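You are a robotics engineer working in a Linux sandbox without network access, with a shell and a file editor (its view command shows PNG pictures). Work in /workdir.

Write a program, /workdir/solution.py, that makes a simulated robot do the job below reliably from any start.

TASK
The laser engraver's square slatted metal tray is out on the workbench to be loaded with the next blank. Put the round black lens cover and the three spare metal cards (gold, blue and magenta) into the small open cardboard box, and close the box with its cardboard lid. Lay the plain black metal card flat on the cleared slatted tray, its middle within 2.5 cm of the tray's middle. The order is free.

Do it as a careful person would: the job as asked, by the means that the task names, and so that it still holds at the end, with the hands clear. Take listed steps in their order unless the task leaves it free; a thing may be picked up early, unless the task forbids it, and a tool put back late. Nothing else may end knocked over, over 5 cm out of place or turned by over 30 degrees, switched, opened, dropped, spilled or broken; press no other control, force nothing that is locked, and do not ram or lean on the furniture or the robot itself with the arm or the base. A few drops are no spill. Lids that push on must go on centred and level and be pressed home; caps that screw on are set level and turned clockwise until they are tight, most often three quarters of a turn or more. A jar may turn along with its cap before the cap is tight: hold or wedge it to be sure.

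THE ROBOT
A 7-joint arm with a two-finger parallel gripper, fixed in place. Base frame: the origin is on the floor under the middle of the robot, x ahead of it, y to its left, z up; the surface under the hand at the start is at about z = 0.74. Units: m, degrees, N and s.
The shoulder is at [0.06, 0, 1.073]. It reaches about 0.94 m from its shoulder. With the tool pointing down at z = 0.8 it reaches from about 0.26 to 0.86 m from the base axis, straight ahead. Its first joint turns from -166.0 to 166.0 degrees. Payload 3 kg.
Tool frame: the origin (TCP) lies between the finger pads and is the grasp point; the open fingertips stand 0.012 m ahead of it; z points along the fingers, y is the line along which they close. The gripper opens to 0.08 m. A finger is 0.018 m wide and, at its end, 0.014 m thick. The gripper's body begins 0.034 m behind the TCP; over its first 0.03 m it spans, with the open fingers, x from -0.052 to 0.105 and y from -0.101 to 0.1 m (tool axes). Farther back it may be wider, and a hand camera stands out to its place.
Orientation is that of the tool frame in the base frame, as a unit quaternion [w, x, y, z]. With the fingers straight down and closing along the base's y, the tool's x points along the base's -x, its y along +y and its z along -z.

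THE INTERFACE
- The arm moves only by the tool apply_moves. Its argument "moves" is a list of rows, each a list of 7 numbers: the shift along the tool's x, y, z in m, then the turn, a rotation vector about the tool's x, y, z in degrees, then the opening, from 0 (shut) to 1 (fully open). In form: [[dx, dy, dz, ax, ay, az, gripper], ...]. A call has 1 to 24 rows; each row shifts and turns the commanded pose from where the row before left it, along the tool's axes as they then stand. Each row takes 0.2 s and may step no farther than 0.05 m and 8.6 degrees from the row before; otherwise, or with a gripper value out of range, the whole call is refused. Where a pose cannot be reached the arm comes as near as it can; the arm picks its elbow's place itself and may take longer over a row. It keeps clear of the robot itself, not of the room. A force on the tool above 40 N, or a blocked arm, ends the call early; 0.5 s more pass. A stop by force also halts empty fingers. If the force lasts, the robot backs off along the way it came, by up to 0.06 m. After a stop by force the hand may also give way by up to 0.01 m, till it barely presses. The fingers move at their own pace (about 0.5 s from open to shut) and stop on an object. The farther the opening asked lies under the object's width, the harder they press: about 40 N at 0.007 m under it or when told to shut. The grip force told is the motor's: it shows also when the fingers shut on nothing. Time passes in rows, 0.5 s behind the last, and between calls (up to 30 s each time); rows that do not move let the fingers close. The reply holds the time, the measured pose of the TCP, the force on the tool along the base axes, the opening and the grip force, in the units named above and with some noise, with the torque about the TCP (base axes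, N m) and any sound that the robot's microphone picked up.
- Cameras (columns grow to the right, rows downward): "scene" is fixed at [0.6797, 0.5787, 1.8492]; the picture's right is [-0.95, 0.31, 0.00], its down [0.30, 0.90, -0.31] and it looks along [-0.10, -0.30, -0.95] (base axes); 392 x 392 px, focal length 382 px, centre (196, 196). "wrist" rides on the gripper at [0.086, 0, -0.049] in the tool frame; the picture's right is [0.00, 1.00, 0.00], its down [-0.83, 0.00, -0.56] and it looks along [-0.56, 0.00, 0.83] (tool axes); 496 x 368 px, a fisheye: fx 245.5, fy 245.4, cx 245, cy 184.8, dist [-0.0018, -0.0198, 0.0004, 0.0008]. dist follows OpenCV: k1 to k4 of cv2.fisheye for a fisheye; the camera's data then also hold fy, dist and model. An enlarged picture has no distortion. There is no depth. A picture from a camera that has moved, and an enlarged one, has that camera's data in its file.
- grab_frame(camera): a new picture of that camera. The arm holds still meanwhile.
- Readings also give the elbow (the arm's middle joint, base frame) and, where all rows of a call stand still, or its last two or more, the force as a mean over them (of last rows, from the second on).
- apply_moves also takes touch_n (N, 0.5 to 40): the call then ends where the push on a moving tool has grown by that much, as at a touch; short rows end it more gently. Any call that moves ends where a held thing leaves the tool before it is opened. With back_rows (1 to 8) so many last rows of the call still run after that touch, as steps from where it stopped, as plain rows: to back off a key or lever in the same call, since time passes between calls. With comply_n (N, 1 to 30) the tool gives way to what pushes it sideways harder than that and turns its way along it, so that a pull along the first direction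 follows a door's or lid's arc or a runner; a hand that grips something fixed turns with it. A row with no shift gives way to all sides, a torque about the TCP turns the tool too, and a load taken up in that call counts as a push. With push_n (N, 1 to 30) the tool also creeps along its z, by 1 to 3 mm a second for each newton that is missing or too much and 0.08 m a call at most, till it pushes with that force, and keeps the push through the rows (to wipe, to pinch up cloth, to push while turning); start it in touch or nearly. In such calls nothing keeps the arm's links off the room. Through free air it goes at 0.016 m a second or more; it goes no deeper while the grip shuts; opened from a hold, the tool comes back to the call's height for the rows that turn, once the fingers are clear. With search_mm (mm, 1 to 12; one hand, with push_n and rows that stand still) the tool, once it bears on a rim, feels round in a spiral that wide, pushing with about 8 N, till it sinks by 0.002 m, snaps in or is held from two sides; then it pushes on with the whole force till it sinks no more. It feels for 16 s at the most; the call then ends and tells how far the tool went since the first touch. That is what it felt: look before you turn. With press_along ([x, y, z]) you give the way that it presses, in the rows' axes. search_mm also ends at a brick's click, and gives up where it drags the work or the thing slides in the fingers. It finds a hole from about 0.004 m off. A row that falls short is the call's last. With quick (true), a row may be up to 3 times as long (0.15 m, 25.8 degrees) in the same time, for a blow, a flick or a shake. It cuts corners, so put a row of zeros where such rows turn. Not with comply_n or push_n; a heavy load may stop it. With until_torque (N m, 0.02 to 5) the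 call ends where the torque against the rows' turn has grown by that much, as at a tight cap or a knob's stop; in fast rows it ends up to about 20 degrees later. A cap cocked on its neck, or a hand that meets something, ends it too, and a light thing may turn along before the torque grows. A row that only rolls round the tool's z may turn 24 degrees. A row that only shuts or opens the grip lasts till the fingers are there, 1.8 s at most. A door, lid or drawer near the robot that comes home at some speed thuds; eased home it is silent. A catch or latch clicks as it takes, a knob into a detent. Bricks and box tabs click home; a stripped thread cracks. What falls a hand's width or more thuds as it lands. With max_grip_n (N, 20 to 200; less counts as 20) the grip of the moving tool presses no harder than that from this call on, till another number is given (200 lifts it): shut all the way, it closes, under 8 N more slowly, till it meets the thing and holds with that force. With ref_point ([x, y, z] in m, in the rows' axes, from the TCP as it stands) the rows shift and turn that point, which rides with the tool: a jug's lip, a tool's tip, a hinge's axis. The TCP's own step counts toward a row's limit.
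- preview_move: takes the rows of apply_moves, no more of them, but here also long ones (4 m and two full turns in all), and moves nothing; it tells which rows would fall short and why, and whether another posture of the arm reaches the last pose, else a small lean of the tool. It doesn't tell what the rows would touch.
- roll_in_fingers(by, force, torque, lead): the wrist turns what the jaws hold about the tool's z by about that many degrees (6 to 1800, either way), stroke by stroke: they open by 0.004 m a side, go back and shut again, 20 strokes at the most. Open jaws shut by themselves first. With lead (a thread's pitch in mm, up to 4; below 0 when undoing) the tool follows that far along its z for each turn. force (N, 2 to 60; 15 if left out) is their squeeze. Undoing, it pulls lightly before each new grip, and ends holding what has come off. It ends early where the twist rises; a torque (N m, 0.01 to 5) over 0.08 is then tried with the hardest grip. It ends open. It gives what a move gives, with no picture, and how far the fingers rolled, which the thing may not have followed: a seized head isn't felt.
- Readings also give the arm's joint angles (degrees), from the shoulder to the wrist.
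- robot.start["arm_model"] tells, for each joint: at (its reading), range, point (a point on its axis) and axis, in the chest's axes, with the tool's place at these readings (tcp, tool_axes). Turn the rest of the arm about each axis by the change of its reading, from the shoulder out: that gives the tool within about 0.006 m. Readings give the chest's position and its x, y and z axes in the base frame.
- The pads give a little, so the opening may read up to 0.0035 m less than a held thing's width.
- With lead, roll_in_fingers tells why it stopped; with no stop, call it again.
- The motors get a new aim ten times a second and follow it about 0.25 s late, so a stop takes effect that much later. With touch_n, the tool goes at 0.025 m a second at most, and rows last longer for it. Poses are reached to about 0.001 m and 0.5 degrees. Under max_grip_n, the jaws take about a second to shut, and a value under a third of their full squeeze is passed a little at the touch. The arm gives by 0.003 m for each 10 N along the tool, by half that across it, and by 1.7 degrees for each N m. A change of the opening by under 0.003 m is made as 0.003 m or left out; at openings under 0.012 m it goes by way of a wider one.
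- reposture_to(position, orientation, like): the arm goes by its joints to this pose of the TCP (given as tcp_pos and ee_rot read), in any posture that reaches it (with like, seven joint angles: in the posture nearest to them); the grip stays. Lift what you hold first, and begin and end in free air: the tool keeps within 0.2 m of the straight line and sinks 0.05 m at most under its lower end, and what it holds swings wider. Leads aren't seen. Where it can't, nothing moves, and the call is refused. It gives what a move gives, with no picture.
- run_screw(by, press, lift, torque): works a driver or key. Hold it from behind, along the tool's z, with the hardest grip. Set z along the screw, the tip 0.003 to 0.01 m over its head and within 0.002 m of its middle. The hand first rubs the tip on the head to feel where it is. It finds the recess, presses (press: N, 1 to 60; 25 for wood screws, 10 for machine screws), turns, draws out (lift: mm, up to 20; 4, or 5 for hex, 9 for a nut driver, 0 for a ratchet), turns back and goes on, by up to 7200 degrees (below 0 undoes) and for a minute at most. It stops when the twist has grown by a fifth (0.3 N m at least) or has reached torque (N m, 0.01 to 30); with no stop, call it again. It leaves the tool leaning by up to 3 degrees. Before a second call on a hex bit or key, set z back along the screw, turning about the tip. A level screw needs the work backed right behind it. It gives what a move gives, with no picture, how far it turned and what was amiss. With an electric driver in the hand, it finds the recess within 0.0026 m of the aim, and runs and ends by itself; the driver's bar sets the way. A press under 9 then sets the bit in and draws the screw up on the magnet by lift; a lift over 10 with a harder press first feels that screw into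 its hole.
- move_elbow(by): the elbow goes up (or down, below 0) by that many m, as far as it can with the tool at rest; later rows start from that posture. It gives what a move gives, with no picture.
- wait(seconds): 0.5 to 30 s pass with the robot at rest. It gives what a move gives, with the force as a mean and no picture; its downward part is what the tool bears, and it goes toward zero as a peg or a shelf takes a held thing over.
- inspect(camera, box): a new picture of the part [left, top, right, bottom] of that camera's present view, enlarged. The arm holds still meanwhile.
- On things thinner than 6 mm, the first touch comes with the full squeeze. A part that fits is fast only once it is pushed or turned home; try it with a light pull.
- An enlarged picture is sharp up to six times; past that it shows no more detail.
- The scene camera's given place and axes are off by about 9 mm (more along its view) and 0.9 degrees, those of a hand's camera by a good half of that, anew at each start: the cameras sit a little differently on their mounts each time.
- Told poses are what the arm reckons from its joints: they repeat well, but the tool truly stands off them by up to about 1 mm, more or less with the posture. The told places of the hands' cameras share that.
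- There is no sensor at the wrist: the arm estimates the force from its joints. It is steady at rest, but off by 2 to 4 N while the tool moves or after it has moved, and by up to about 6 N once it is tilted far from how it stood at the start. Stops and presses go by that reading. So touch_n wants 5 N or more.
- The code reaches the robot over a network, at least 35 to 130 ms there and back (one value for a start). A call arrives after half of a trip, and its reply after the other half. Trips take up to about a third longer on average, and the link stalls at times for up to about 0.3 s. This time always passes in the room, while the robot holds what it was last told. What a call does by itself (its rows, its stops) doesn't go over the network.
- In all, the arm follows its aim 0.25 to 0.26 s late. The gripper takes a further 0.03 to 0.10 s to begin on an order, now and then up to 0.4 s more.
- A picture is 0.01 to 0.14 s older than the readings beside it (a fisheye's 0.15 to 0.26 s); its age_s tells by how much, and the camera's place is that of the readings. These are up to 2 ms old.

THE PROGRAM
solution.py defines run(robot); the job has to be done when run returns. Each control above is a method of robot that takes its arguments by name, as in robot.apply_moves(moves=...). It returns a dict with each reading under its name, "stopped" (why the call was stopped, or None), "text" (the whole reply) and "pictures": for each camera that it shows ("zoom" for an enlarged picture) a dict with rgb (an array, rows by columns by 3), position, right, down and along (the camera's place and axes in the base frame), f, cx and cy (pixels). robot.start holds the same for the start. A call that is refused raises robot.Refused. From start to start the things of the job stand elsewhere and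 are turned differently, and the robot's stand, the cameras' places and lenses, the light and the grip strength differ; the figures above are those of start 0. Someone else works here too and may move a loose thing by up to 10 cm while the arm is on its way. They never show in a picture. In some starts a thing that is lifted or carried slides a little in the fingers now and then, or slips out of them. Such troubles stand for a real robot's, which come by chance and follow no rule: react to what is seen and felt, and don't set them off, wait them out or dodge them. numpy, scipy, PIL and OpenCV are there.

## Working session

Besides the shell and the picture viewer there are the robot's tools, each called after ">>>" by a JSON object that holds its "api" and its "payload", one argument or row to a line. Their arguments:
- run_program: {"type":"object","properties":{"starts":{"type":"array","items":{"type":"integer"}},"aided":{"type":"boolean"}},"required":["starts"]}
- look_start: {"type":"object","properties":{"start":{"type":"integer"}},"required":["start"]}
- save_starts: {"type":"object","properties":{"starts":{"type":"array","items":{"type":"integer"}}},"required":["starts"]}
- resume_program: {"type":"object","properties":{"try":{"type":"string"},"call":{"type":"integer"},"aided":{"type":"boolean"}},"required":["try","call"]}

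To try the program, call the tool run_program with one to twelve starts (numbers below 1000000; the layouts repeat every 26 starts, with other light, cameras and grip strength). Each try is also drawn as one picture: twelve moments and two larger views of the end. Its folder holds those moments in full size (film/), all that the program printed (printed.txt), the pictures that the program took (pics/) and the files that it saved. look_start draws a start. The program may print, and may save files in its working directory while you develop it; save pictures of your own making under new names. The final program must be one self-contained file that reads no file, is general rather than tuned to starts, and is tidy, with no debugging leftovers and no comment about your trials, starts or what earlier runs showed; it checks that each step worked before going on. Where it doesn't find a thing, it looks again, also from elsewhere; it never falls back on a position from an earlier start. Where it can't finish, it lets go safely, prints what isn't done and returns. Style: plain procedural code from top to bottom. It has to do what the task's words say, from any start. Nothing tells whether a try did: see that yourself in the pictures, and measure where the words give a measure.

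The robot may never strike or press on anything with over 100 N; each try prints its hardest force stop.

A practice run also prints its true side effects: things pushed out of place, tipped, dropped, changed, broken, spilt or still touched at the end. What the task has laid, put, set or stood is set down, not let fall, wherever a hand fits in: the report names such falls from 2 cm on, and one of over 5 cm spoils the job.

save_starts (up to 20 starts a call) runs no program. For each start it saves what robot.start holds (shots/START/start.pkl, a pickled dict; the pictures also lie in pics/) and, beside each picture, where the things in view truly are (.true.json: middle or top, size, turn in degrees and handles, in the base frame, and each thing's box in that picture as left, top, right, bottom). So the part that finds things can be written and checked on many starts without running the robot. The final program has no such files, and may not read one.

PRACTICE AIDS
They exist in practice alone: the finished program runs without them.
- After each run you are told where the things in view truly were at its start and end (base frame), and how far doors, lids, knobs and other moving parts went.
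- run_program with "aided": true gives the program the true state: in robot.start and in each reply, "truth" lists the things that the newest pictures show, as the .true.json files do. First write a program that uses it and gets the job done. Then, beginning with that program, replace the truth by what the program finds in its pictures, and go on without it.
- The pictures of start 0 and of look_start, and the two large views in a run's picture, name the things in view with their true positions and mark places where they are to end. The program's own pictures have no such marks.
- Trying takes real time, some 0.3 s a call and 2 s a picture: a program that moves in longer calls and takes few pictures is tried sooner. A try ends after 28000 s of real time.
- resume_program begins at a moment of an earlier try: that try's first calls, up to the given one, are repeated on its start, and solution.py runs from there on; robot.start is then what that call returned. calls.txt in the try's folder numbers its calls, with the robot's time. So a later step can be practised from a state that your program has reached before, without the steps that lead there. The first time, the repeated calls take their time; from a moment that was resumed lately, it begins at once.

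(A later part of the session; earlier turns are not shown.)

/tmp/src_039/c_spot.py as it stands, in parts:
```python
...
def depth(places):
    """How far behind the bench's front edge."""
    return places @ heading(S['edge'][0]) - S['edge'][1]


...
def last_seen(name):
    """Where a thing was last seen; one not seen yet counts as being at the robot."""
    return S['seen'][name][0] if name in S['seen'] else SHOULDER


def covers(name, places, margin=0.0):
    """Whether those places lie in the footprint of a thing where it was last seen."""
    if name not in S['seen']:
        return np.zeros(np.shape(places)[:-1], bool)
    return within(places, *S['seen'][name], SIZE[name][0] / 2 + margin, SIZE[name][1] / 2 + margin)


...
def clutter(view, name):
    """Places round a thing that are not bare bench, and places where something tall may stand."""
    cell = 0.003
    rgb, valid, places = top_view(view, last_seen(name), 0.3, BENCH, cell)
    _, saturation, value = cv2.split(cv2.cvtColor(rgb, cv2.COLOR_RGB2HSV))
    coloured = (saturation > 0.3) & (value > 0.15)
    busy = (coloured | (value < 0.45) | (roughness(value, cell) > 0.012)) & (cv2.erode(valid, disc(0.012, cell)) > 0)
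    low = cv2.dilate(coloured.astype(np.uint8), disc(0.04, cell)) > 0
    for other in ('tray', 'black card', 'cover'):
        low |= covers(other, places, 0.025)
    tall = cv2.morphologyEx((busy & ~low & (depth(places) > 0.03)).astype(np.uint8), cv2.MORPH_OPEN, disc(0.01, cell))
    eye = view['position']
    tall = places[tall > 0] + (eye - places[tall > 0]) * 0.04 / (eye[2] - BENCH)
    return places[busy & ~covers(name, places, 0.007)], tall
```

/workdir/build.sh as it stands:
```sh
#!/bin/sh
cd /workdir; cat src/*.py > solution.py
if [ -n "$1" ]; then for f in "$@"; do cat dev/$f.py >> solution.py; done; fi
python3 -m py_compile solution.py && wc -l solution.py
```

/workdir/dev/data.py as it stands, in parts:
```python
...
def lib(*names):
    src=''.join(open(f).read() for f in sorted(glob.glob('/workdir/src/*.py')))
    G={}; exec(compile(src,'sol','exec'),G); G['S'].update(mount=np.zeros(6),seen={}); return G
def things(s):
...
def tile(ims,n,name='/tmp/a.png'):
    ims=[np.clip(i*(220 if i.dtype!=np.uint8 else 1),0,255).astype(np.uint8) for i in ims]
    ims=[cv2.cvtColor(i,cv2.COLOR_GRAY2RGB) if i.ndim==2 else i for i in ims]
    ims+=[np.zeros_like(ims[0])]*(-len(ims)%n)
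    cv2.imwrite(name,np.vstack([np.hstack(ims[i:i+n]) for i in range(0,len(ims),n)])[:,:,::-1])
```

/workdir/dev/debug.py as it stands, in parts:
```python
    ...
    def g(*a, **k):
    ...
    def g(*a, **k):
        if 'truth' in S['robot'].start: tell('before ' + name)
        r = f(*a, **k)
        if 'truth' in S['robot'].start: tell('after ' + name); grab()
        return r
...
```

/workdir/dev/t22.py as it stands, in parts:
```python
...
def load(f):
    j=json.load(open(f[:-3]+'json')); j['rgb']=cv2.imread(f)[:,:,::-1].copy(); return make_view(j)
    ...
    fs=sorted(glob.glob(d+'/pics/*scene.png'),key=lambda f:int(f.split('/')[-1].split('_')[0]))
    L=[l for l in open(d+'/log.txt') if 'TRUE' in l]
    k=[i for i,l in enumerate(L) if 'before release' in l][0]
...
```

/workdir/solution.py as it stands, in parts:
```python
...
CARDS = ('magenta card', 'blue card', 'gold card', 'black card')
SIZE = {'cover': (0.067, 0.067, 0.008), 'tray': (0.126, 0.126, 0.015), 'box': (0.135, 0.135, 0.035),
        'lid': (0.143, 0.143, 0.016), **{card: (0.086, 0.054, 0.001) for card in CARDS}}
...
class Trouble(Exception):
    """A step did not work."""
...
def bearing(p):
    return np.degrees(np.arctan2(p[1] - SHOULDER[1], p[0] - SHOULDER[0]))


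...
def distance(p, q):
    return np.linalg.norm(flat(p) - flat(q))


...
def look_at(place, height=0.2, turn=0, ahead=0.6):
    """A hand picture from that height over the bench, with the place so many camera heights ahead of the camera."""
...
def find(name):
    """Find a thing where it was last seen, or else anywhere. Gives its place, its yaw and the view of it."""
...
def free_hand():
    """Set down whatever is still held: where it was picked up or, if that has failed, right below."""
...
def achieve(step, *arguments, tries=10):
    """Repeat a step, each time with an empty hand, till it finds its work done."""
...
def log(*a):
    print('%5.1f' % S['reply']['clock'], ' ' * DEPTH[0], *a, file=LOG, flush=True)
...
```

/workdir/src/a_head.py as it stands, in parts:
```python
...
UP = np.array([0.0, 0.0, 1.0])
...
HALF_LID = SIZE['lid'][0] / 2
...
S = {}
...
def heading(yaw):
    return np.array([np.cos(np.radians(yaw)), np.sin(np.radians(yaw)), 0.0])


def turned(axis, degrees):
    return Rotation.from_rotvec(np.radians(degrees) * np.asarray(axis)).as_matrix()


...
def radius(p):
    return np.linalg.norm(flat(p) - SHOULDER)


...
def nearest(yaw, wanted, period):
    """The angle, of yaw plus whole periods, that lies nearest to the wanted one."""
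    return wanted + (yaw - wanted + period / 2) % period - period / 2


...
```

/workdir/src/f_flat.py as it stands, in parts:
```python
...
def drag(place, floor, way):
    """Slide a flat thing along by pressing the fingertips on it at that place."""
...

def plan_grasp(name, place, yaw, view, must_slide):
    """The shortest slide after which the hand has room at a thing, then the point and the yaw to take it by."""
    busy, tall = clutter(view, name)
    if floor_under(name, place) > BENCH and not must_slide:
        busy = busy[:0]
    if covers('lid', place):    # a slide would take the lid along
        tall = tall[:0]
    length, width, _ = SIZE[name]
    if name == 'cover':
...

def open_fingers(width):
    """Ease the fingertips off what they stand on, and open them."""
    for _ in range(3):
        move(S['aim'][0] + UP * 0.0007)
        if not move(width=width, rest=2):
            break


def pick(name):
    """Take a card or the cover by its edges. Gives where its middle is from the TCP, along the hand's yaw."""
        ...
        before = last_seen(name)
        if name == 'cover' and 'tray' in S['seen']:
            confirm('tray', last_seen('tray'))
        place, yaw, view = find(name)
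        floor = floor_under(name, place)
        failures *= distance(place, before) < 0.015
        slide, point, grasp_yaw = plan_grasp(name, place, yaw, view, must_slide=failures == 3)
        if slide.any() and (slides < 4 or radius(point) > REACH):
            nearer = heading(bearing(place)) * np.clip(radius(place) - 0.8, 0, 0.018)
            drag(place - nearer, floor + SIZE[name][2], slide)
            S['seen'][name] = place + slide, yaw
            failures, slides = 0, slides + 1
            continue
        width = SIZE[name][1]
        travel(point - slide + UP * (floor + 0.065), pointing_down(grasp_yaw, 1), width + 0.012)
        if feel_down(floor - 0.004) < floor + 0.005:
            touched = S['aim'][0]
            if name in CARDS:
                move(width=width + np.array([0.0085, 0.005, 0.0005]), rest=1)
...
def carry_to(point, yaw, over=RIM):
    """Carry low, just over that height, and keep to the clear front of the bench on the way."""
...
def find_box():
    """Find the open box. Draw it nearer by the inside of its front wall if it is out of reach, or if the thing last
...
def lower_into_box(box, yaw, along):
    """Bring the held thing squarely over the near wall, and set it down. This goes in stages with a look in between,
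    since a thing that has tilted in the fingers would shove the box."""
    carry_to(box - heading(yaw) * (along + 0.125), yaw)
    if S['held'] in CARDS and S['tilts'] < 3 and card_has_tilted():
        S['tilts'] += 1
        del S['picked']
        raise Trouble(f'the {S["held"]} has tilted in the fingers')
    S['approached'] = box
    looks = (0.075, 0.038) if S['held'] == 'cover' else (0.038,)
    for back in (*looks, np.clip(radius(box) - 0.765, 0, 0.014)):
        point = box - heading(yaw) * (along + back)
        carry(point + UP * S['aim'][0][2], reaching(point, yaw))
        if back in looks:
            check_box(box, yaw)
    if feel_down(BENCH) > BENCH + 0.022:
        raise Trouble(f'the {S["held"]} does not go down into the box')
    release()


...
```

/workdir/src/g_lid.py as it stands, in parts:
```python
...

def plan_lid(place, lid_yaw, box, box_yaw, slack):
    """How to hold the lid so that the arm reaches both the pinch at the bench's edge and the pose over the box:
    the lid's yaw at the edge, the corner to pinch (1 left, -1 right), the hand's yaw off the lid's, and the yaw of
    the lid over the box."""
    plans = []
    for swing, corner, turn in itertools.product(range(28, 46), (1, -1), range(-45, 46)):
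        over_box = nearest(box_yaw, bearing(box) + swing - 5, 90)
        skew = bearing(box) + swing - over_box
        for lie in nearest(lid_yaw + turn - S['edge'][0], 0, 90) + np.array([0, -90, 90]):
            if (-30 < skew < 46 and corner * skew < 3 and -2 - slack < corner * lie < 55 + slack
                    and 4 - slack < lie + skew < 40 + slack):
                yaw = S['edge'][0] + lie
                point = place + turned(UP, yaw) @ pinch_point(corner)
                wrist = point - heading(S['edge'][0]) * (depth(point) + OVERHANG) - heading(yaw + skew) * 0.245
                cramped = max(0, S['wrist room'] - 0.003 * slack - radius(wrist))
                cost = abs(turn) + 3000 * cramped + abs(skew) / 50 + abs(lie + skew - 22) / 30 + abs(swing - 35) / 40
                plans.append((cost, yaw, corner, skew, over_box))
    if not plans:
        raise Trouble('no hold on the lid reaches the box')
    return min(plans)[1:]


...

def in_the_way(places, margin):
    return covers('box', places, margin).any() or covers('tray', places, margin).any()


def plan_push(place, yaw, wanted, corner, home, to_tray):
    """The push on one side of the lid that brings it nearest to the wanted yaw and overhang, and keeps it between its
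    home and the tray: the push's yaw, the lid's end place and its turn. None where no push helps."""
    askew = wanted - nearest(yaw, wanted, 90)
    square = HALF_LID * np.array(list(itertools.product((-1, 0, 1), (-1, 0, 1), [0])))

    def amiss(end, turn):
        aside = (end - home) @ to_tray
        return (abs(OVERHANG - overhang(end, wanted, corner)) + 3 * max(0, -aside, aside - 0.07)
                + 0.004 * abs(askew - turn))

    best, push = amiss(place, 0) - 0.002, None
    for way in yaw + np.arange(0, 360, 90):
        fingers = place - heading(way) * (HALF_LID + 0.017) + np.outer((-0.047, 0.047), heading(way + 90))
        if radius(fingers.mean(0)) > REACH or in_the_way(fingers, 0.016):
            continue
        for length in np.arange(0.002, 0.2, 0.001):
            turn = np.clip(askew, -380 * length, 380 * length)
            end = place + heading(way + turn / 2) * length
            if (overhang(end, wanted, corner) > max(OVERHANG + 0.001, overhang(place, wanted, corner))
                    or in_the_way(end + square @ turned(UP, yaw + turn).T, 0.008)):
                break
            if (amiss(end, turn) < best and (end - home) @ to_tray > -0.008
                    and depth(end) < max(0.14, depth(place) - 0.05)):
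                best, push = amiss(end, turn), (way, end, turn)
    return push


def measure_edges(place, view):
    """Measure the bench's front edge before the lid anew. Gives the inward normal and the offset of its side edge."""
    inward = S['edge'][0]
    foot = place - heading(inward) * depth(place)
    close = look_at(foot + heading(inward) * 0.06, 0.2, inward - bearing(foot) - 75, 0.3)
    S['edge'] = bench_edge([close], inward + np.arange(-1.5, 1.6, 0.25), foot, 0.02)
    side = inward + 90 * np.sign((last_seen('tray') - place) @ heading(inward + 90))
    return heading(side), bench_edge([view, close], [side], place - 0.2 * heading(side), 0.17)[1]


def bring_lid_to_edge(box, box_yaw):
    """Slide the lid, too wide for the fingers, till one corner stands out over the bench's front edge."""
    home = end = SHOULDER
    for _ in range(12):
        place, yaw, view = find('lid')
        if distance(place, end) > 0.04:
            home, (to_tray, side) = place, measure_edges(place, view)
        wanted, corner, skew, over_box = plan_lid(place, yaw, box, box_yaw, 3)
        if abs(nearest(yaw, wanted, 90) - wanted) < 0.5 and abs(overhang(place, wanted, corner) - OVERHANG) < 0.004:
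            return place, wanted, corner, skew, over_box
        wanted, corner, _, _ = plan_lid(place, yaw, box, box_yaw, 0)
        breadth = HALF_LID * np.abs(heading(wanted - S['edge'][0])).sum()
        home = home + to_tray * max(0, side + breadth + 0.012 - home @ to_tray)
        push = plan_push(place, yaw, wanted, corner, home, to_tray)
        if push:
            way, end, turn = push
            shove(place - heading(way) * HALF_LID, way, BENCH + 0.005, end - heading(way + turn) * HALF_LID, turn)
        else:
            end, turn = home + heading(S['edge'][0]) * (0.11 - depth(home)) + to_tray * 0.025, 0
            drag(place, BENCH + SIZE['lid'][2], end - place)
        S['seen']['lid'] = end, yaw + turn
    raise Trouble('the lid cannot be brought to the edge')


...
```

```bash
cd /workdir && python3 - <<'EOF'
import sys
sys.path.insert(0,'dev'); from ed import sub
sub('g_lid.py','def plan_lid(place, lid_yaw, box, box_yaw, slack):','def plan_lid(place, lid_yaw, box, box_yaw):')
sub('g_lid.py','''            if (-30 < skew < 46 and corner * skew < 3 and -2 - slack < corner * lie < 55 + slack
                    and 4 - slack < lie + skew < 40 + slack):
''','''            if -30 < skew < 46 and corner * skew < 3 and -2 < corner * lie < 55 and 4 < lie + skew < 40:
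''')
sub('g_lid.py',"S['wrist room'] - 0.003 * slack - radius(wrist)","S['wrist room'] - radius(wrist)")
sub('g_lid.py',"plans.append((cost, yaw, corner, skew, over_box))","plans.append((cost, yaw - turn * (abs(turn) < 3), corner, skew, over_box))")
sub('g_lid.py','''    the lid's yaw at the edge, the corner to pinch (1 left, -1 right), the hand's yaw off the lid's, and the yaw of
    the lid over the box."""''','''    the lid's yaw at the edge (its present one if that nearly does), the corner to pinch (1 left, -1 right), the
    hand's yaw off the lid's, and the yaw of the lid over the box."""''')
sub('g_lid.py','''def in_the_way(places, margin):
    return covers('box', places, margin).any() or covers('tray', places, margin).any()
''','''def in_the_way(places, margin):
    """How many of those places the box or the tray takes up."""
    return np.sum(covers('box', places, margin) | covers('tray', places, margin))


def footprint(place, yaw):
    return place + HALF_LID / 2 * np.mgrid[-2:3, -2:3, 0:1].reshape(3, -1).T @ turned(UP, yaw).T
''')
sub('g_lid.py','''    home and the tray: the push's yaw, the lid's end place and its turn. None where no push helps."""
    askew = wanted - nearest(yaw, wanted, 90)
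    square = HALF_LID * np.array(list(itertools.product((-1, 0, 1), (-1, 0, 1), [0])))
''','''    home and the tray. Gives what is then still amiss, and the push's yaw, the lid's end place and its turn, or None
    where no push helps."""
    askew = wanted - nearest(yaw, wanted, 90)
''')
sub('g_lid.py',"in_the_way(end + square @ turned(UP, yaw + turn).T, 0.008)","in_the_way(footprint(end, yaw + turn), 0.008)")
sub('g_lid.py','''                best, push = amiss(end, turn), (way, end, turn)
    return push
''','''                best, push = amiss(end, turn), (way, end, turn)
    return best, push


def plan_drag(place, yaw, wanted, corner, home, to_tray):
    """Where to drag a lid that no push helps: along a clear line, to a place from which a push does."""
    def cost(end):
        bumps = sum(in_the_way(footprint(on_the_way, yaw), 0.004) for on_the_way in np.linspace(place, end, 6)[1:])
        return plan_push(end, yaw, wanted, corner, home, to_tray)[0] + 0.02 * bumps - 0.3 * depth(end)

    return min((home + heading(S['edge'][0]) * (behind - depth(home)) + to_tray * aside
                for behind in (0.11, 0.085, 0.06) for aside in (0.025, 0.0, 0.06)), key=cost)
''')
sub('g_lid.py','''        wanted, corner, skew, over_box = plan_lid(place, yaw, box, box_yaw, 3)''','''        wanted, corner, skew, over_box = plan_lid(place, yaw, box, box_yaw)''')
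sub('g_lid.py','''        wanted, corner, _, _ = plan_lid(place, yaw, box, box_yaw, 0)
''','')
sub('g_lid.py',"        push = plan_push(place, yaw, wanted, corner, home, to_tray)\n","        _, push = plan_push(place, yaw, wanted, corner, home, to_tray)\n")
sub('g_lid.py',"end, turn = home + heading(S['edge'][0]) * (0.11 - depth(home)) + to_tray * 0.025, 0","end, turn = plan_drag(place, yaw, wanted, corner, home, to_tray), 0")
EOF
time OMP_NUM_THREADS=1 python3 dev/t32.py 32 2>&1 | cut -c1-220
```

```text
('box', 'late', ()) 1
('box', 'ok', ()) 205
('box', 'ok', ('hits box',)) 1
('box', 'ok', ('jam',)) 1
('lid', 'ok', ()) 415
('lid', 'ok', ('drag far',)) 1
('plain', 'ok', ()) 208
actions [2. 3. 5.]
15 11 box ok ('hits box',) lid 247,76,73 box 287,206 D-162,26 S163/47/-0 | lie -16 c -1 skew 32 wrist 330
16 10 lid ok ('drag far',) lid 339,106,5 box 286,316 D-229,28 S184/72/22 | lie 25 c 1 skew -22 wrist 301
17 27 box ok ('jam',) lid 54,73,4 box 202,13 D6,75 D2,8 S184/15/0 | lie 4 c 1 skew 0 wrist 296
17 31 box late () lid 61,80,4 box 219,53 D0,68 D-2,-30 S94/42/0 S274/2/0 S274/9/-3 D-2,-31 D-1,-7 D-1,-1
real	3m7.761s
user	6m10.298s
sys	0m0.166s
```

```bash
cd /workdir && python3 - <<'EOF'
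import sys,pickle; sys.path.insert(0,'dev')
from data import *
G=lib(); S=G['S']; ims=[]
for d,t,name in (('042_start2003',345.3,'gold card'),('042_start2009',123.4,'blue card'),('042_start2009',143,'blue card')):
    SH=pickle.load(open(f'runs/{d}/shots.pkl','rb'))
    s=min([s for s in SH if s['cam']['rgb'].shape[1]==496],key=lambda s:abs(s['clock']-t))
    S.update(mount=s['mount'],seen=s['seen'],edge=s['edge'])
    v=G['make_view'](s['cam']); sc,p,y=G['spot'](name,[v],S['seen'][name][0],.13,.0015)[0]; S['seen'][name]=p,y
    busy,tall=G['clutter'](v,name)
    im=s['cam']['rgb'].copy(); im2=im.copy()
    for u in G['project'](v,busy).astype(int): cv2.circle(im2,tuple(u),0,(255,0,0))
    for u in G['project'](v,tall*[1,1,0]+[0,0,.74]).astype(int): cv2.circle(im2,tuple(u),1,(0,200,0))
    ims.append((im,im2)); print([(t['name'][-8:],t['centre'],t['tilt']) for t in s['truth'] if 'centre' in t and ('card' in t['name'] or 'lid' in t['name'])], S['seen']['lid'])
tile([a for a,b in ims]+[b for a,b in ims],3)
EOF
```

```text
[('tal card', [0.62, 0.393, 0.754], 17), ('tal card', [0.605, 0.513, 0.744], 0), ('tal card', [0.61, 0.51, 0.745], 0), (' box lid', [0.634, 0.317, 0.748], 0), ('tal card', [0.172, 0.767, 0.74], 0)] (array([0.72979799, 0.35740198, 0.        ]), np.float64(16.664545975965115))
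[('tal card', [0.929, -0.017, 0.74], 0), ('tal card', [0.572, -0.567, 0.744], 0), ('tal card', [0.439, -0.625, 0.751], 13), (' box lid', [0.386, -0.703, 0.748], 0), ('tal card', [0.807, -0.19, 0.74], 0)] (array([ 0.38608829, -0.70462091,  0.        ]), np.float64(66.59754669401157))
[('tal card', [0.929, -0.017, 0.74], 0), ('tal card', [0.572, -0.567, 0.744], 0), ('tal card', [0.392, -0.549, 0.752], 1), (' box lid', [0.338, -0.631, 0.748], 0), ('tal card', [0.807, -0.19, 0.74], 0)] (array([ 0.38608829, -0.70462091,  0.        ]), np.float64(66.59754669401157))
```

View /tmp/a.png

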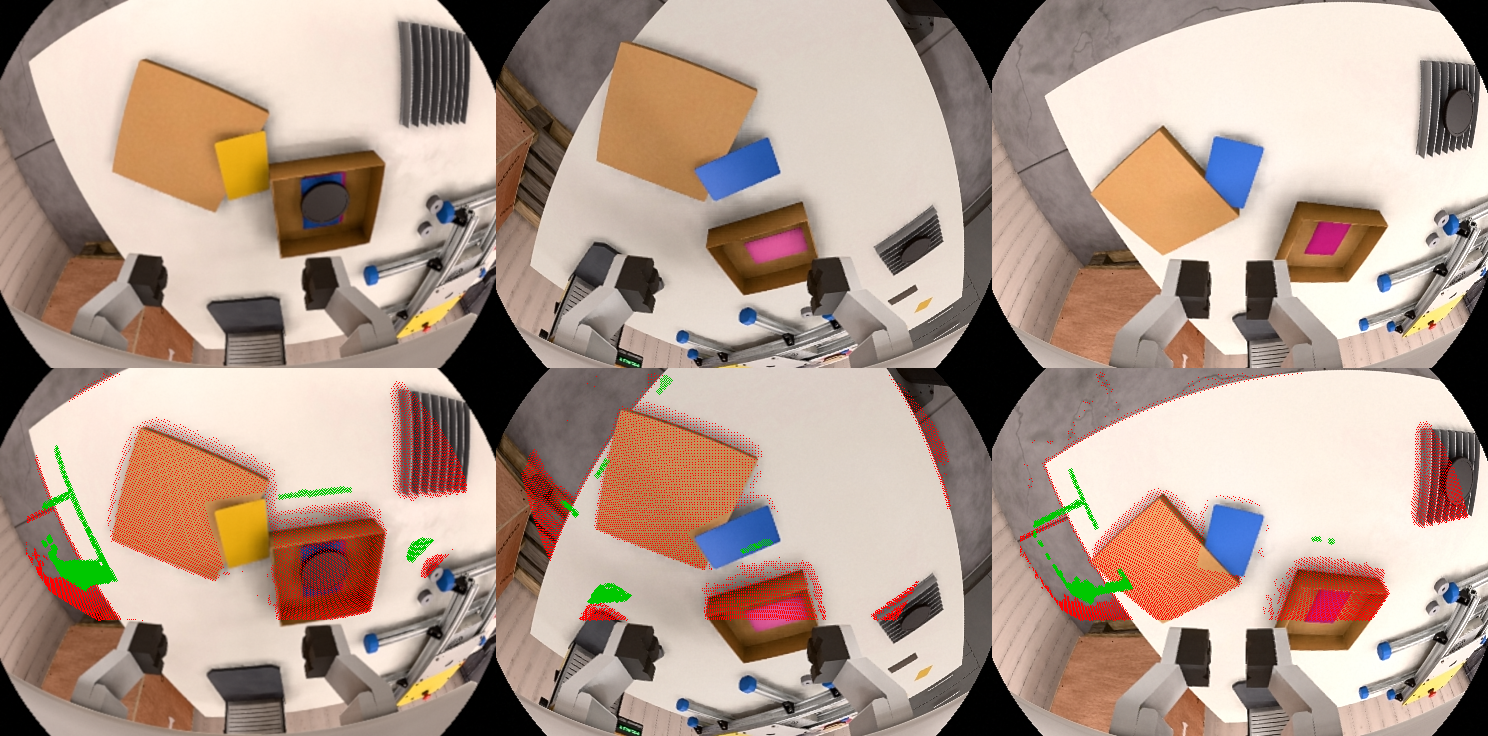

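```bash
cd /workdir && python3 - <<'EOF'
import sys
sys.path.insert(0,'dev'); from ed import sub
sub('f_flat.py','''            nearer = heading(bearing(place)) * np.clip(radius(place) - 0.8, 0, 0.018)
            drag(place - nearer, floor + SIZE[name][2], slide)
''','''            drag(press_point(name, place, yaw), floor + SIZE[name][2], slide)
''')
sub('f_flat.py','''def open_fingers(width):''','''def press_point(name, place, yaw):
    """Where to press on a thing to slide it: within reach, and at the low corner of a card that leans on the lid."""
    corners = np.array(list(itertools.product((-1, 1), (-1, 1), [0]))) * SIZE[name] / 2 @ turned(UP, yaw).T
    if name in CARDS and covers('lid', place + np.linspace(0, corners, 4)).any():
        return place + 0.8 * max(corners, key=lambda corner: distance(place + corner, last_seen('lid')))
    return place - heading(bearing(place)) * np.clip(radius(place) - 0.8, 0, 0.018)


def open_fingers(width):''')
sub('f_flat.py',"        del S['picked']\n        raise Trouble(f'the {S[\"held\"]} has tilted","        raise Trouble(f'the {S[\"held\"]} has tilted")
sub('c_spot.py',"""        low |= covers(other, places, 0.025)
""","""        low |= covers(other, places, 0.025)
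    low |= covers('box', places, 0.035)
""")
EOF
cat > dev/force_lean.py <<'EOF'


def park():
    return True
def get_bearings(_g=get_bearings):
    _g()
    rng = np.random.default_rng(int(abs(S['seen']['lid'][0][0]) * 1e5))
    find('tray'); find_box()
    for name in ('magenta card', 'blue card'):
        lid, yaw, _ = find('lid')
        def lay():
            pick(name)
            way = heading(rng.uniform(-35, 35) + np.degrees(np.arctan2(*(last_seen('box') * .5 + last_seen('tray') * .5 - lid)[1::-1])))
            edge = HALF_LID / np.abs(way @ turned(UP, yaw)).max()
            point = lid + way * (edge + rng.uniform(0.002, 0.022))
            if covers('box', point, 0.045): point = lid + heading(S['edge'][0] + 90) * (HALF_LID / np.abs(heading(S['edge'][0] + 90) @ turned(UP, yaw)).max() + 0.01)
            carry_to(point, bearing(point) + rng.uniform(-45, 45))
            del S['picked']; free_hand(); return True
        achieve(lay, tries=4)
        r = S['robot'].grab_frame(camera='wrist')
        look_at(last_seen(name)); log('LAID', [(t['centre'], t['tilt']) for t in S['truth'] if 'card' in t['name'] and distance(t['centre'], last_seen(name)) < .05])
        t0 = S['reply']['clock']
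        ok = achieve(stow, name, tries=4)
        new, _, _ = find('lid')
        print('RESULT', name, ok, 'in %.0f s, lid moved %.0f' % (S['reply']['clock'] - t0, 1000 * distance(new, lid)))
    raise SystemExit
def run(robot, _r=run):
    try: _r(robot)
    except SystemExit: pass
EOF
./build.sh debug; cat dev/force_lean.py >> solution.py
```

```text
1234 solution.py
```

>>> {"api": "run_program", "payload": {
  "starts": [2003,2009,2002,2005,2019,2012,2022,2025],
  "aided": true
}}

```text
start 2003: the program ran to its end; ended at 584 s after 466 calls; force stops 0; side effects: none; picture: runs/043_start2003/film.png
truly, at the start (base frame, m): black lens cover middle [0.375, 0.516, 0.759], turned -45.0 degrees; small mailing box middle [0.608, 0.509, 0.757], turned -45.0 degrees; metal card middle [0.12, 0.626, 0.74], turned 30.0 degrees; metal card middle [0.517, 0.301, 0.74], turned 62.0 degrees; metal card middle [0.672, 0.19, 0.74], turned 33.0 degrees; mailing box lid middle [0.73, 0.357, 0.748], turned -74.0 degrees; metal card middle [0.172, 0.767, 0.74], turned -45.0 degrees; slatted laser bed top [0.375, 0.516, 0.755], turned -44.0 degrees
truly, at the end (base frame, m): black lens cover middle [0.375, 0.516, 0.759], turned -45.0 degrees; small mailing box middle [0.617, 0.529, 0.757], turned -45.0 degrees; metal card middle [0.12, 0.626, 0.74], turned 30.0 degrees; metal card middle [0.619, 0.526, 0.744], turned 136.0 degrees; metal card middle [0.673, 0.431, 0.753], turned 136.0 degrees; mailing box lid middle [0.73, 0.359, 0.748], turned -73.0 degrees; metal card middle [0.172, 0.767, 0.74], turned -45.0 degrees; slatted laser bed top [0.375, 0.516, 0.755], turned -44.0 degrees; amber laser shield middle [0.917, 0.599, 1.06],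 slid to 0.165 (shut 0.0, open 0.165); slatted aluminium tray middle [0.375, 0.516, 0.747], turned -45.0 degrees; grey spacer middle [0.498, 0.687, 0.748], turned -45.0 degrees
truly, parts that move: amber laser shield slides from 0 (shut) to 165 (open) mm: 165 at the start, 165 to 165 on the way, 165 at the end
RESULT magenta card True in 92 s, lid moved 2
Trying again: the blue card cannot be picked up
Trying again: the blue card cannot be picked up
Trying again: the blue card cannot be picked up
Trying again: the blue card cannot be picked up
RESULT blue card False in 392 s, lid moved 1

start 2009: the program ran to its end; ended at 572 s after 418 calls; force stops 0; side effects: none; picture: runs/043_start2009/film.png
truly, at the start (base frame, m): black lens cover middle [0.587, -0.304, 0.759], turned -135.0 degrees; small mailing box middle [0.576, -0.579, 0.757], turned -67.0 degrees; metal card middle [0.929, -0.017, 0.74], turned 112.0 degrees; metal card middle [0.426, -0.412, 0.74], turned -167.0 degrees; metal card middle [0.252, -0.614, 0.74], turned 170.0 degrees; mailing box lid middle [0.385, -0.704, 0.748], turned -113.0 degrees; metal card middle [0.807, -0.19, 0.74], turned -135.0 degrees; slatted laser bed top [0.587, -0.304, 0.755], turned -134.0 degrees
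truly, at the end (base frame, m): black lens cover middle [0.587, -0.304, 0.759], turned -135.0 degrees; small mailing box middle [0.58, -0.579, 0.757], turned -67.0 degrees; metal card middle [0.929, -0.017, 0.74], turned 112.0 degrees; metal card middle [0.571, -0.569, 0.744], turned -157.0 degrees; metal card middle [0.252, -0.614, 0.74], turned 170.0 degrees; mailing box lid middle [0.33, -0.62, 0.748], turned -95.0 degrees; metal card middle [0.807, -0.19, 0.74], turned -135.0 degrees; slatted laser bed top [0.587, -0.304, 0.755], turned -134.0 degrees; slatted aluminium tray middle [0.587, -0.304, 0.747], turned -135.0 degrees
truly, parts that move: amber laser shield slides from 0 (shut) to 165 (open) mm: 165 at the start, 165 to 165 on the way, 165 at the end; laser stop button slides from 0 (shut) to 5 (open) mm: 0 at the start, 0 to 0 on the way, 0 at the end
RESULT magenta card True in 86 s, lid moved 100
Trying again: the blue card is not to be seen
Trying again: the blue card is not to be seen
Trying again: the blue card is not to be seen
Trying again: the blue card is not to be seen
Trying again: the blue card is not to be seen
Trying again: the blue card is not to be seen
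Trying again: the blue card is not to be seen
Trying again: the blue card is not to be seen
RESULT blue card False in 216 s, lid moved 0

start 2002: the program ran to its end; ended at 1220 s after 851 calls; force stops 0; side effects: none; picture: runs/043_start2002/film.png
truly, at the start (base frame, m): black lens cover middle [0.53, 0.25, 0.759], turned -90.0 degrees; small mailing box middle [0.808, 0.074, 0.757], turned -166.0 degrees; metal card middle [0.452, 0.706, 0.74], turned 173.0 degrees; metal card middle [0.569, 0.099, 0.74], turned -66.0 degrees; metal card middle [0.447, -0.142, 0.74], turned 75.0 degrees; mailing box lid middle [0.596, -0.115, 0.748], turned -64.0 degrees; metal card middle [0.565, 0.522, 0.74], turned -90.0 degrees; slatted laser bed top [0.53, 0.25, 0.755], turned -89.0 degrees; slatted aluminium tray middle [0.53, 0.25, 0.747], turned -90.0 degrees
truly, at the end (base frame, m): black lens cover middle [0.53, 0.25, 0.759], turned -90.0 degrees; small mailing box middle [0.808, 0.074, 0.757], turned -166.0 degrees; metal card middle [0.452, 0.706, 0.74], turned 173.0 degrees; metal card middle [0.807, 0.072, 0.744], turned -76.0 degrees; metal card middle [0.488, 0.135, 0.752], turned 70.0 degrees; mailing box lid middle [0.507, 0.056, 0.748], turned -59.0 degrees; metal card middle [0.565, 0.522, 0.74], turned -90.0 degrees; slatted laser bed top [0.53, 0.25, 0.755], turned -89.0 degrees; slatted aluminium tray middle [0.53, 0.25, 0.747], turned -90.0 degrees; grey spacer middle [0.738, 0.283, 0.748], turned -90.0 degrees
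truly, parts that move: amber laser shield slides from 0 (shut) to 165 (open) mm: 165 at the start, 165 to 165 on the way, 165 at the end
Trying again: the magenta card has tilted in the fingers
Trying again: the arm stopped in row 3: the held thing left the tool; the commanded pose is now the measured one
Trying again: the arm stopped in row 3: the held thing left the tool; the commanded pose is now the measured one
RESULT magenta card False in 192 s, lid moved 110
Trying again: the arm stopped in row 6: the held thing left the tool; the commanded pose is now the measured one
Trying again: the blue card cannot be picked up
Trying again: the blue card cannot be picked up
Trying again: the blue card cannot be picked up
Trying again: the blue card cannot be picked up
RESULT blue card False in 895 s, lid moved 161

start 2005: the program ran to its end; ended at 601 s after 423 calls; force stops 0; side effects: none; picture: runs/043_start2005/film.png
truly, at the start (base frame, m): black lens cover middle [0.375, 0.516, 0.759], turned -45.0 degrees; small mailing box middle [0.631, 0.504, 0.757], turned -22.0 degrees; metal card middle [0.016, 0.841, 0.74], turned -66.0 degrees; metal card middle [0.563, 0.272, 0.74], turned -35.0 degrees; metal card middle [0.649, 0.216, 0.74], turned -118.0 degrees; mailing box lid middle [0.764, 0.301, 0.748], turned -45.0 degrees; metal card middle [0.218, 0.75, 0.74], turned -45.0 degrees; slatted laser bed top [0.375, 0.516, 0.755], turned -44.0 degrees
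truly, at the end (base frame, m): black lens cover middle [0.375, 0.516, 0.759], turned -45.0 degrees; small mailing box middle [0.613, 0.529, 0.757], turned -29.0 degrees; metal card middle [0.016, 0.841, 0.74], turned -66.0 degrees; metal card middle [0.679, 0.4, 0.75], turned -90.0 degrees; metal card middle [0.613, 0.53, 0.744], turned -30.0 degrees; mailing box lid middle [0.726, 0.299, 0.748], turned -44.0 degrees; metal card middle [0.218, 0.75, 0.74], turned -45.0 degrees; slatted laser bed top [0.375, 0.516, 0.755], turned -44.0 degrees; amber laser shield middle [0.917, 0.599, 1.06], slid to 0.165 (shut 0.0, open 0.165); slatted aluminium tray middle [0.375, 0.516, 0.747], turned -45.0 degrees
truly, parts that move: amber laser shield slides from 0 (shut) to 165 (open) mm: 165 at the start, 165 to 165 on the way, 165 at the end
Trying again: the magenta card cannot be picked up
Trying again: the magenta card cannot be picked up
Trying again: the magenta card cannot be picked up
Trying again: the magenta card cannot be picked up
RESULT magenta card False in 434 s, lid moved 38
RESULT blue card True in 56 s, lid moved 1

start 2019: the program ran to its end; ended at 966 s after 677 calls; force stops 0; side effects: none; picture: runs/043_start2019/film.png
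truly, at the start (base frame, m): black lens cover middle [0.41, 0.552, 0.759], turned -45.0 degrees; small mailing box middle [0.803, 0.389, 0.757], turned 39.0 degrees; metal card middle [0.063, 0.776, 0.74], turned 123.0 degrees; metal card middle [0.465, 0.451, 0.74], turned -35.0 degrees; metal card middle [0.6, 0.323, 0.74], turned 108.0 degrees; mailing box lid middle [0.68, 0.203, 0.748], turned 139.0 degrees; metal card middle [0.33, 0.629, 0.74], turned -45.0 degrees; slatted laser bed top [0.41, 0.552, 0.755], turned -44.0 degrees
truly, at the end (base frame, m): black lens cover middle [0.41, 0.552, 0.759], turned -45.0 degrees; small mailing box middle [0.768, 0.36, 0.757], turned 39.0 degrees; metal card middle [0.063, 0.776, 0.74], turned 123.0 degrees; metal card middle [0.584, 0.316, 0.741], turned -97.0 degrees; metal card middle [0.59, 0.341, 0.74], turned 108.0 degrees; mailing box lid middle [0.685, 0.203, 0.748], turned 138.0 degrees; metal card middle [0.33, 0.629, 0.74], turned -45.0 degrees; slatted laser bed top [0.41, 0.552, 0.755], turned -44.0 degrees
truly, parts that move: amber laser shield slides from 0 (shut) to 165 (open) mm: 165 at the start, 165 to 165 on the way, 165 at the end
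Trying again: the magenta card cannot be picked up
Trying again: the magenta card cannot be picked up
Trying again: the magenta card cannot be picked up
Trying again: the magenta card cannot be picked up
RESULT magenta card False in 415 s, lid moved 5
Trying again: the blue card is not to be seen
Trying again: the blue card is not to be seen
Trying again: the blue card is not to be seen
Trying again: the blue card is not to be seen
Trying again: the blue card is not to be seen
Trying again: the blue card is not to be seen
Trying again: the blue card is not to be seen
Trying again: the blue card is not to be seen
RESULT blue card False in 220 s, lid moved 1

start 2012: the program ran to its end; ended at 1121 s after 713 calls; force stops 0; side effects: mailer was pushed out of place; picture: runs/043_start2012/film.png
truly, at the start (base frame, m): black lens cover middle [0.339, 0.481, 0.759], turned -45.0 degrees; small mailing box middle [0.636, 0.469, 0.757], turned 110.0 degrees; metal card middle [0.246, 0.625, 0.74], turned 102.0 degrees; metal card middle [0.53, 0.26, 0.74], turned 105.0 degrees; metal card middle [0.578, 0.141, 0.74], turned 164.0 degrees; mailing box lid middle [0.729, 0.24, 0.748], turned -21.0 degrees; metal card middle [0.0, 0.717, 0.74], turned -45.0 degrees; slatted laser bed top [0.339, 0.481, 0.755], turned -44.0 degrees; slatted aluminium tray middle [0.339, 0.481, 0.747], turned -45.0 degrees
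truly, at the end (base frame, m): black lens cover middle [0.323, 0.493, 0.759], turned -33.0 degrees; small mailing box middle [0.62, 0.574, 0.757], turned 91.0 degrees; metal card middle [0.246, 0.625, 0.74], turned 102.0 degrees; metal card middle [0.462, 0.499, 0.753], turned 70.0 degrees; metal card middle [0.497, 0.513, 0.756], turned 110.0 degrees; mailing box lid middle [0.541, 0.426, 0.748], turned -36.0 degrees; metal card middle [0.0, 0.717, 0.74], turned -45.0 degrees; slatted laser bed top [0.323, 0.493, 0.755], turned -32.0 degrees; slatted aluminium tray middle [0.323, 0.493, 0.747], turned -33.0 degrees; grey spacer middle [0.462, 0.651, 0.748], turned -45.0 degrees; grey spacer middle [0.504, 0.693, 0.748], turned -45.0 degrees; amber laser shield middle [0.882, 0.563, 1.06], slid to 0.165 (shut 0.0, open 0.165)
truly, parts that move: amber laser shield slides from 0 (shut) to 165 (open) mm: 165 at the start, 165 to 165 on the way, 165 at the end
Trying again: the magenta card cannot be picked up
Trying again: the magenta card cannot be picked up
Trying again: the magenta card cannot be picked up
Trying again: the magenta card cannot be picked up
RESULT magenta card False in 588 s, lid moved 267
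Trying again: the blue card cannot be picked up
Trying again: the blue card cannot be picked up
Trying again: the blue card cannot be picked up
Trying again: the blue card cannot be picked up
RESULT blue card False in 419 s, lid moved 4

start 2022: the program ran to its end; ended at 1458 s after 941 calls; force stops 2, the hardest at 40 N; side effects: none; picture: runs/043_start2022/film.png
truly, at the start (base frame, m): black lens cover middle [0.304, 0.587, 0.759], turned -45.0 degrees; small mailing box middle [0.664, 0.555, 0.757], turned -140.0 degrees; metal card middle [0.238, 0.702, 0.74], turned 70.0 degrees; metal card middle [0.424, 0.423, 0.74], turned -141.0 degrees; metal card middle [0.467, 0.354, 0.74], turned -45.0 degrees; mailing box lid middle [0.612, 0.341, 0.748], turned -40.0 degrees; metal card middle [0.306, 0.76, 0.74], turned -45.0 degrees; slatted laser bed top [0.304, 0.587, 0.755], turned -44.0 degrees; slatted aluminium tray middle [0.304, 0.587, 0.747], turned -45.0 degrees
truly, at the end (base frame, m): black lens cover middle [0.304, 0.587, 0.759], turned -45.0 degrees; small mailing box middle [0.645, 0.538, 0.757], turned -139.0 degrees; metal card middle [0.238, 0.702, 0.74], turned 70.0 degrees; metal card middle [0.439, 0.479, 0.752], turned 119.0 degrees; metal card middle [0.625, 0.523, 0.76], turned -48.0 degrees; mailing box lid middle [0.501, 0.422, 0.748], turned -38.0 degrees; metal card middle [0.306, 0.76, 0.74], turned -45.0 degrees; slatted laser bed top [0.304, 0.587, 0.755], turned -44.0 degrees; slatted aluminium tray middle [0.304, 0.587, 0.747], turned -45.0 degrees; grey spacer middle [0.427, 0.757, 0.748], turned -45.0 degrees
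truly, parts that move: amber laser shield slides from 0 (shut) to 165 (open) mm: 165 at the start, 165 to 165 on the way, 165 at the end
Trying again: the magenta card cannot be picked up
Trying again: the magenta card cannot be picked up
Trying again: the magenta card cannot be picked up
Trying again: the magenta card cannot be picked up
RESULT magenta card False in 860 s, lid moved 141
Trying again: the blue card cannot be picked up
Trying again: the blue card cannot be picked up
RESULT blue card True in 109 s, lid moved 4

start 2025: the program ran to its end; ended at 374 s after 285 calls; force stops 0; side effects: none; picture: runs/043_start2025/film.png
truly, at the start (base frame, m): black lens cover middle [0.375, 0.516, 0.759], turned -45.0 degrees; small mailing box middle [0.653, 0.512, 0.757], turned 119.0 degrees; metal card middle [0.074, 0.742, 0.74], turned -67.0 degrees; metal card middle [0.591, 0.236, 0.74], turned 47.0 degrees; metal card middle [0.512, 0.316, 0.74], turned -60.0 degrees; mailing box lid middle [0.701, 0.297, 0.748], turned 42.0 degrees; metal card middle [0.297, 0.635, 0.74], turned -45.0 degrees; slatted laser bed top [0.375, 0.516, 0.755], turned -44.0 degrees; slatted aluminium tray middle [0.375, 0.516, 0.747], turned -45.0 degrees
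truly, at the end (base frame, m): black lens cover middle [0.375, 0.516, 0.759], turned -45.0 degrees; small mailing box middle [0.644, 0.543, 0.757], turned 104.0 degrees; metal card middle [0.074, 0.742, 0.74], turned -67.0 degrees; metal card middle [0.632, 0.539, 0.745], turned -76.0 degrees; mailing box lid middle [0.707, 0.297, 0.748], turned 42.0 degrees; metal card middle [0.297, 0.635, 0.74], turned -45.0 degrees; slatted laser bed top [0.375, 0.516, 0.755], turned -44.0 degrees; slatted aluminium tray middle [0.375, 0.516, 0.747], turned -45.0 degrees; amber laser shield middle [0.917, 0.599, 1.06], slid to 0.165 (shut 0.0, open 0.165)
truly, parts that move: amber laser shield slides from 0 (shut) to 165 (open) mm: 165 at the start, 165 to 165 on the way, 165 at the end
Trying again: the magenta card cannot be picked up
Trying again: the box is not where it was
RESULT magenta card True in 203 s, lid moved 5
RESULT blue card True in 65 s, lid moved 2
```

```bash
cd /workdir && cat > dev/t33.py <<'EOF'
import sys; sys.path.insert(0,'dev')
from data import *
G=lib(); S=G['S']; h=G['heading']
tot=[]
for s in range(26):
    T,ta=things(s); S['edge']=(ta,T['cover'][0]@h(ta)-.13); S['seen']=dict(T); S['seen']['tray']=(T['cover'][0],ta)
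    box,by=T['box']; by=G['nearest'](by,G['bearing'](box),90)
    if G['radius'](box)>.805: box=box-h(by)*(G['radius'](box)-.795)/np.cos(np.radians(by-G['bearing'](box)))
    S['seen']['box']=(box,by); out=[]
    for name in ('magenta card','blue card','cover','gold card'):
        p,y=T[name]; y=G['nearest'](y,G['bearing'](p),180)
        S['aim']=(p+[0,0,.7524],G['pointing_down'](y)); S['held']=name; pts=[]
        def carry(place,axes=None):
            a,R=S['aim']; axes=R if axes is None else axes
            n=int(max(1,np.ceil(np.linalg.norm(place-a)/.025),np.ceil(np.degrees(G['Rotation'].from_matrix(R.T@axes).magnitude())/5)))
            for t in np.arange(1,n+1)/n: pts.append((G['flat'](a+(place-a)*t),(R if t<.5 else axes)))
            pts.extend([pts[-1]]*2); S['aim']=place,axes
        G.update(carry=carry,card_has_tilted=lambda:False,check_box=lambda *a:None,feel_down=lambda *a:.745,release=lambda:None); S['tilts']=0
        G['lower_into_box'](box,by,0)
        L,W,_=G['SIZE'][name]; g=np.array([(a*L/2,b*W/2,0) for a in np.linspace(-1,1,5) for b in np.linspace(-1,1,5)])
        if name=='cover': g=g*.8
        n=sum(G['covers']('lid',p+g@R.T*[1,1,0]).any() and not G['covers']('lid',p,-.005) and not G['covers']('box',p) for p,R in pts)
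        out.append('%d/%d'%(n,len(pts))); tot.append((n,len(pts)))
    print(s,*out,'gap lid-box %.0f'%(1000*G['distance'](T['lid'][0],box)))
print(np.sum(tot,0))
EOF
python3 dev/t33.py; cat runs/03[2-9]_*/printed.txt runs/040_*/printed.txt | grep -c "left the tool\|slipped"; ls -d runs/03[2-9]_* runs/040_* | wc -l
```

```text
0 0/27 3/33 0/37 0/52 gap lid-box 284
1 0/35 0/42 0/29 0/39 gap lid-box 195
2 0/44 0/31 0/37 0/50 gap lid-box 289
3 0/29 0/38 0/37 0/54 gap lid-box 242
4 0/25 0/26 0/31 0/45 gap lid-box 262
5 0/32 0/42 0/37 0/53 gap lid-box 252
6 0/38 0/35 0/34 0/36 gap lid-box 283
7 0/30 0/36 0/32 0/44 gap lid-box 228
8 0/26 0/33 0/33 0/49 gap lid-box 229
9 0/37 0/44 0/40 0/52 gap lid-box 336
10 0/29 0/34 0/32 0/37 gap lid-box 247
11 0/30 0/30 0/38 0/48 gap lid-box 273
12 5/26 7/31 5/32 6/51 gap lid-box 222
13 0/42 0/42 0/34 0/35 gap lid-box 280
14 0/39 0/30 0/32 0/46 gap lid-box 291
15 0/40 0/25 0/31 0/52 gap lid-box 231
16 0/27 0/30 0/30 0/40 gap lid-box 205
17 3/29 7/22 3/36 3/49 gap lid-box 182
18 0/26 0/37 0/33 0/38 gap lid-box 313
19 0/43 0/32 0/35 0/46 gap lid-box 260
20 0/39 0/23 0/35 0/45 gap lid-box 200
21 0/40 0/34 0/42 0/46 gap lid-box 291
22 0/29 0/25 0/32 0/36 gap lid-box 287
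23 0/39 0/25 0/30 0/43 gap lid-box 220
24 0/32 0/27 0/31 0/49 gap lid-box 263
25 0/25 0/36 0/33 0/33 gap lid-box 314
[  42 3752]
89
97
```

```bash
cd /workdir && cat > dev/v5.py <<'EOF'
import sys,pickle,glob,re; sys.path.insert(0,'dev')
from data import *
ims=[]
for d in sorted(glob.glob(f'runs/{sys.argv[1]}_*')):
    SH=pickle.load(open(d+'/shots.pkl','rb')); L=open(d+'/log.txt').read().split('\n')
    res=[l.split()[3] for l in open(d+'/printed.txt') if l.startswith('RESULT')]
    for k,i in enumerate([i for i,l in enumerate(L) if 'LAID' in l]):
        t=float(L[i].split()[0]); s=min(SH,key=lambda s:abs(s['clock']-t))
        im=s['cam']['rgb'][30:270,98:398].copy(); cv2.putText(im,d[-4:]+' '+(res[k] if k<len(res) else '?'),(3,14),0,.5,(255,0,0),2); ims.append(im)
        steps=[]
        for l in L[i+1:]:
            if 'LAID' in l or len(steps)>7: break
            if 'plan_grasp' in l: steps.append('P'+l.split('-> [')[1].split(' ')[0])
            if 'feel_down' in l: steps.append(l.split()[-1][2:5])
            if ' grip ' in l: steps.append('G')
        print(d[-4:],k,L[i].split('LAID')[1][:45],*steps)
tile(ims,4)
EOF
python3 dev/v5.py 043
```

```text
2002 0  [([0.601, -0.029, 0.755], 17)] P(2,30,0) 750 P(22,21,0) 748 P(21,22,0) 756 P(-3,45,0) 756
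2002 1  [([0.631, 0.057, 0.755], 17)] P(-3,30,0) 747 P(-75,28,0) 755 P(-96,29,0) 756 P(-0,-0,-0) 756
2003 0  [([0.646, 0.368, 0.754], 17)] P(-85,-53,0) 747 P(-100,-6,0) 746 P(0,0,0) 739 G 743
2003 1  [([0.673, 0.431, 0.753], 16)] P(-98,-69,0) 774 P(-98,-69,0) 774 P(-0,-0,-0) 773 P(-0,-0,-0) 773
2005 0  [([0.737, 0.393, 0.753], 15)] P(-43,-25,-0) 748 P(-0,-0,-0) 756 P(-0,-0,-0) 756 P(8,29,0) 747
2005 1  [([0.667, 0.348, 0.756], 12)] P(-100,1,0) 750 P(0,0,0) 740 G 744
2009 0  [([0.49, -0.656, 0.751], 22)] P(-27,42,-0) 757 P(-55,83,0) 748 P(25,16,0) 756 P(0,0,0) 740
2009 1  [([0.252, -0.614, 0.74], 0)]
2012 0  [([0.643, 0.282, 0.751], 12)] P(-60,3,0) 744 P(-87,-49,0) 750 P(22,77,0) 750 P(-100,-8,0) 750
2012 1  [([0.457, 0.497, 0.753], 1), ([0.491, 0.509, P(-0,-0,-0) 756 P(-0,-0,-0) 756 P(-0,-0,-0) 756 P(-0,-0,-0) 756
2019 0  [([0.611, 0.266, 0.752], 12)] P(-0,-0,-0) 756 P(-0,-0,-0) 756 P(-0,-0,-0) 756 P(-0,-0,-0) 756
2019 1  [([0.59, 0.341, 0.74], 0)]
2022 0  [([0.554, 0.401, 0.753], 17)] P(-50,62,0) 746 P(-97,24,0) 755 P(-0,-0,-0) 755 P(-0,-0,-0) 756
2022 1  [([0.499, 0.522, 0.756], 0)] P(-7,100,0) 744 P(-23,19,0) 742 P(-0,-0,-0) 74 G P(-0,-0,-0)
2025 0  [([0.648, 0.372, 0.75], 18)] P(-106,55,0) 774 P(-106,55,0) 774 P(-106,55,0) 775 P(-106,55,0) 775
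2025 1  [([0.642, 0.365, 0.749], 20)] P(-40,21,0) 750 P(-27,13,0) 741 P(0,0,0) 740 G 745
```

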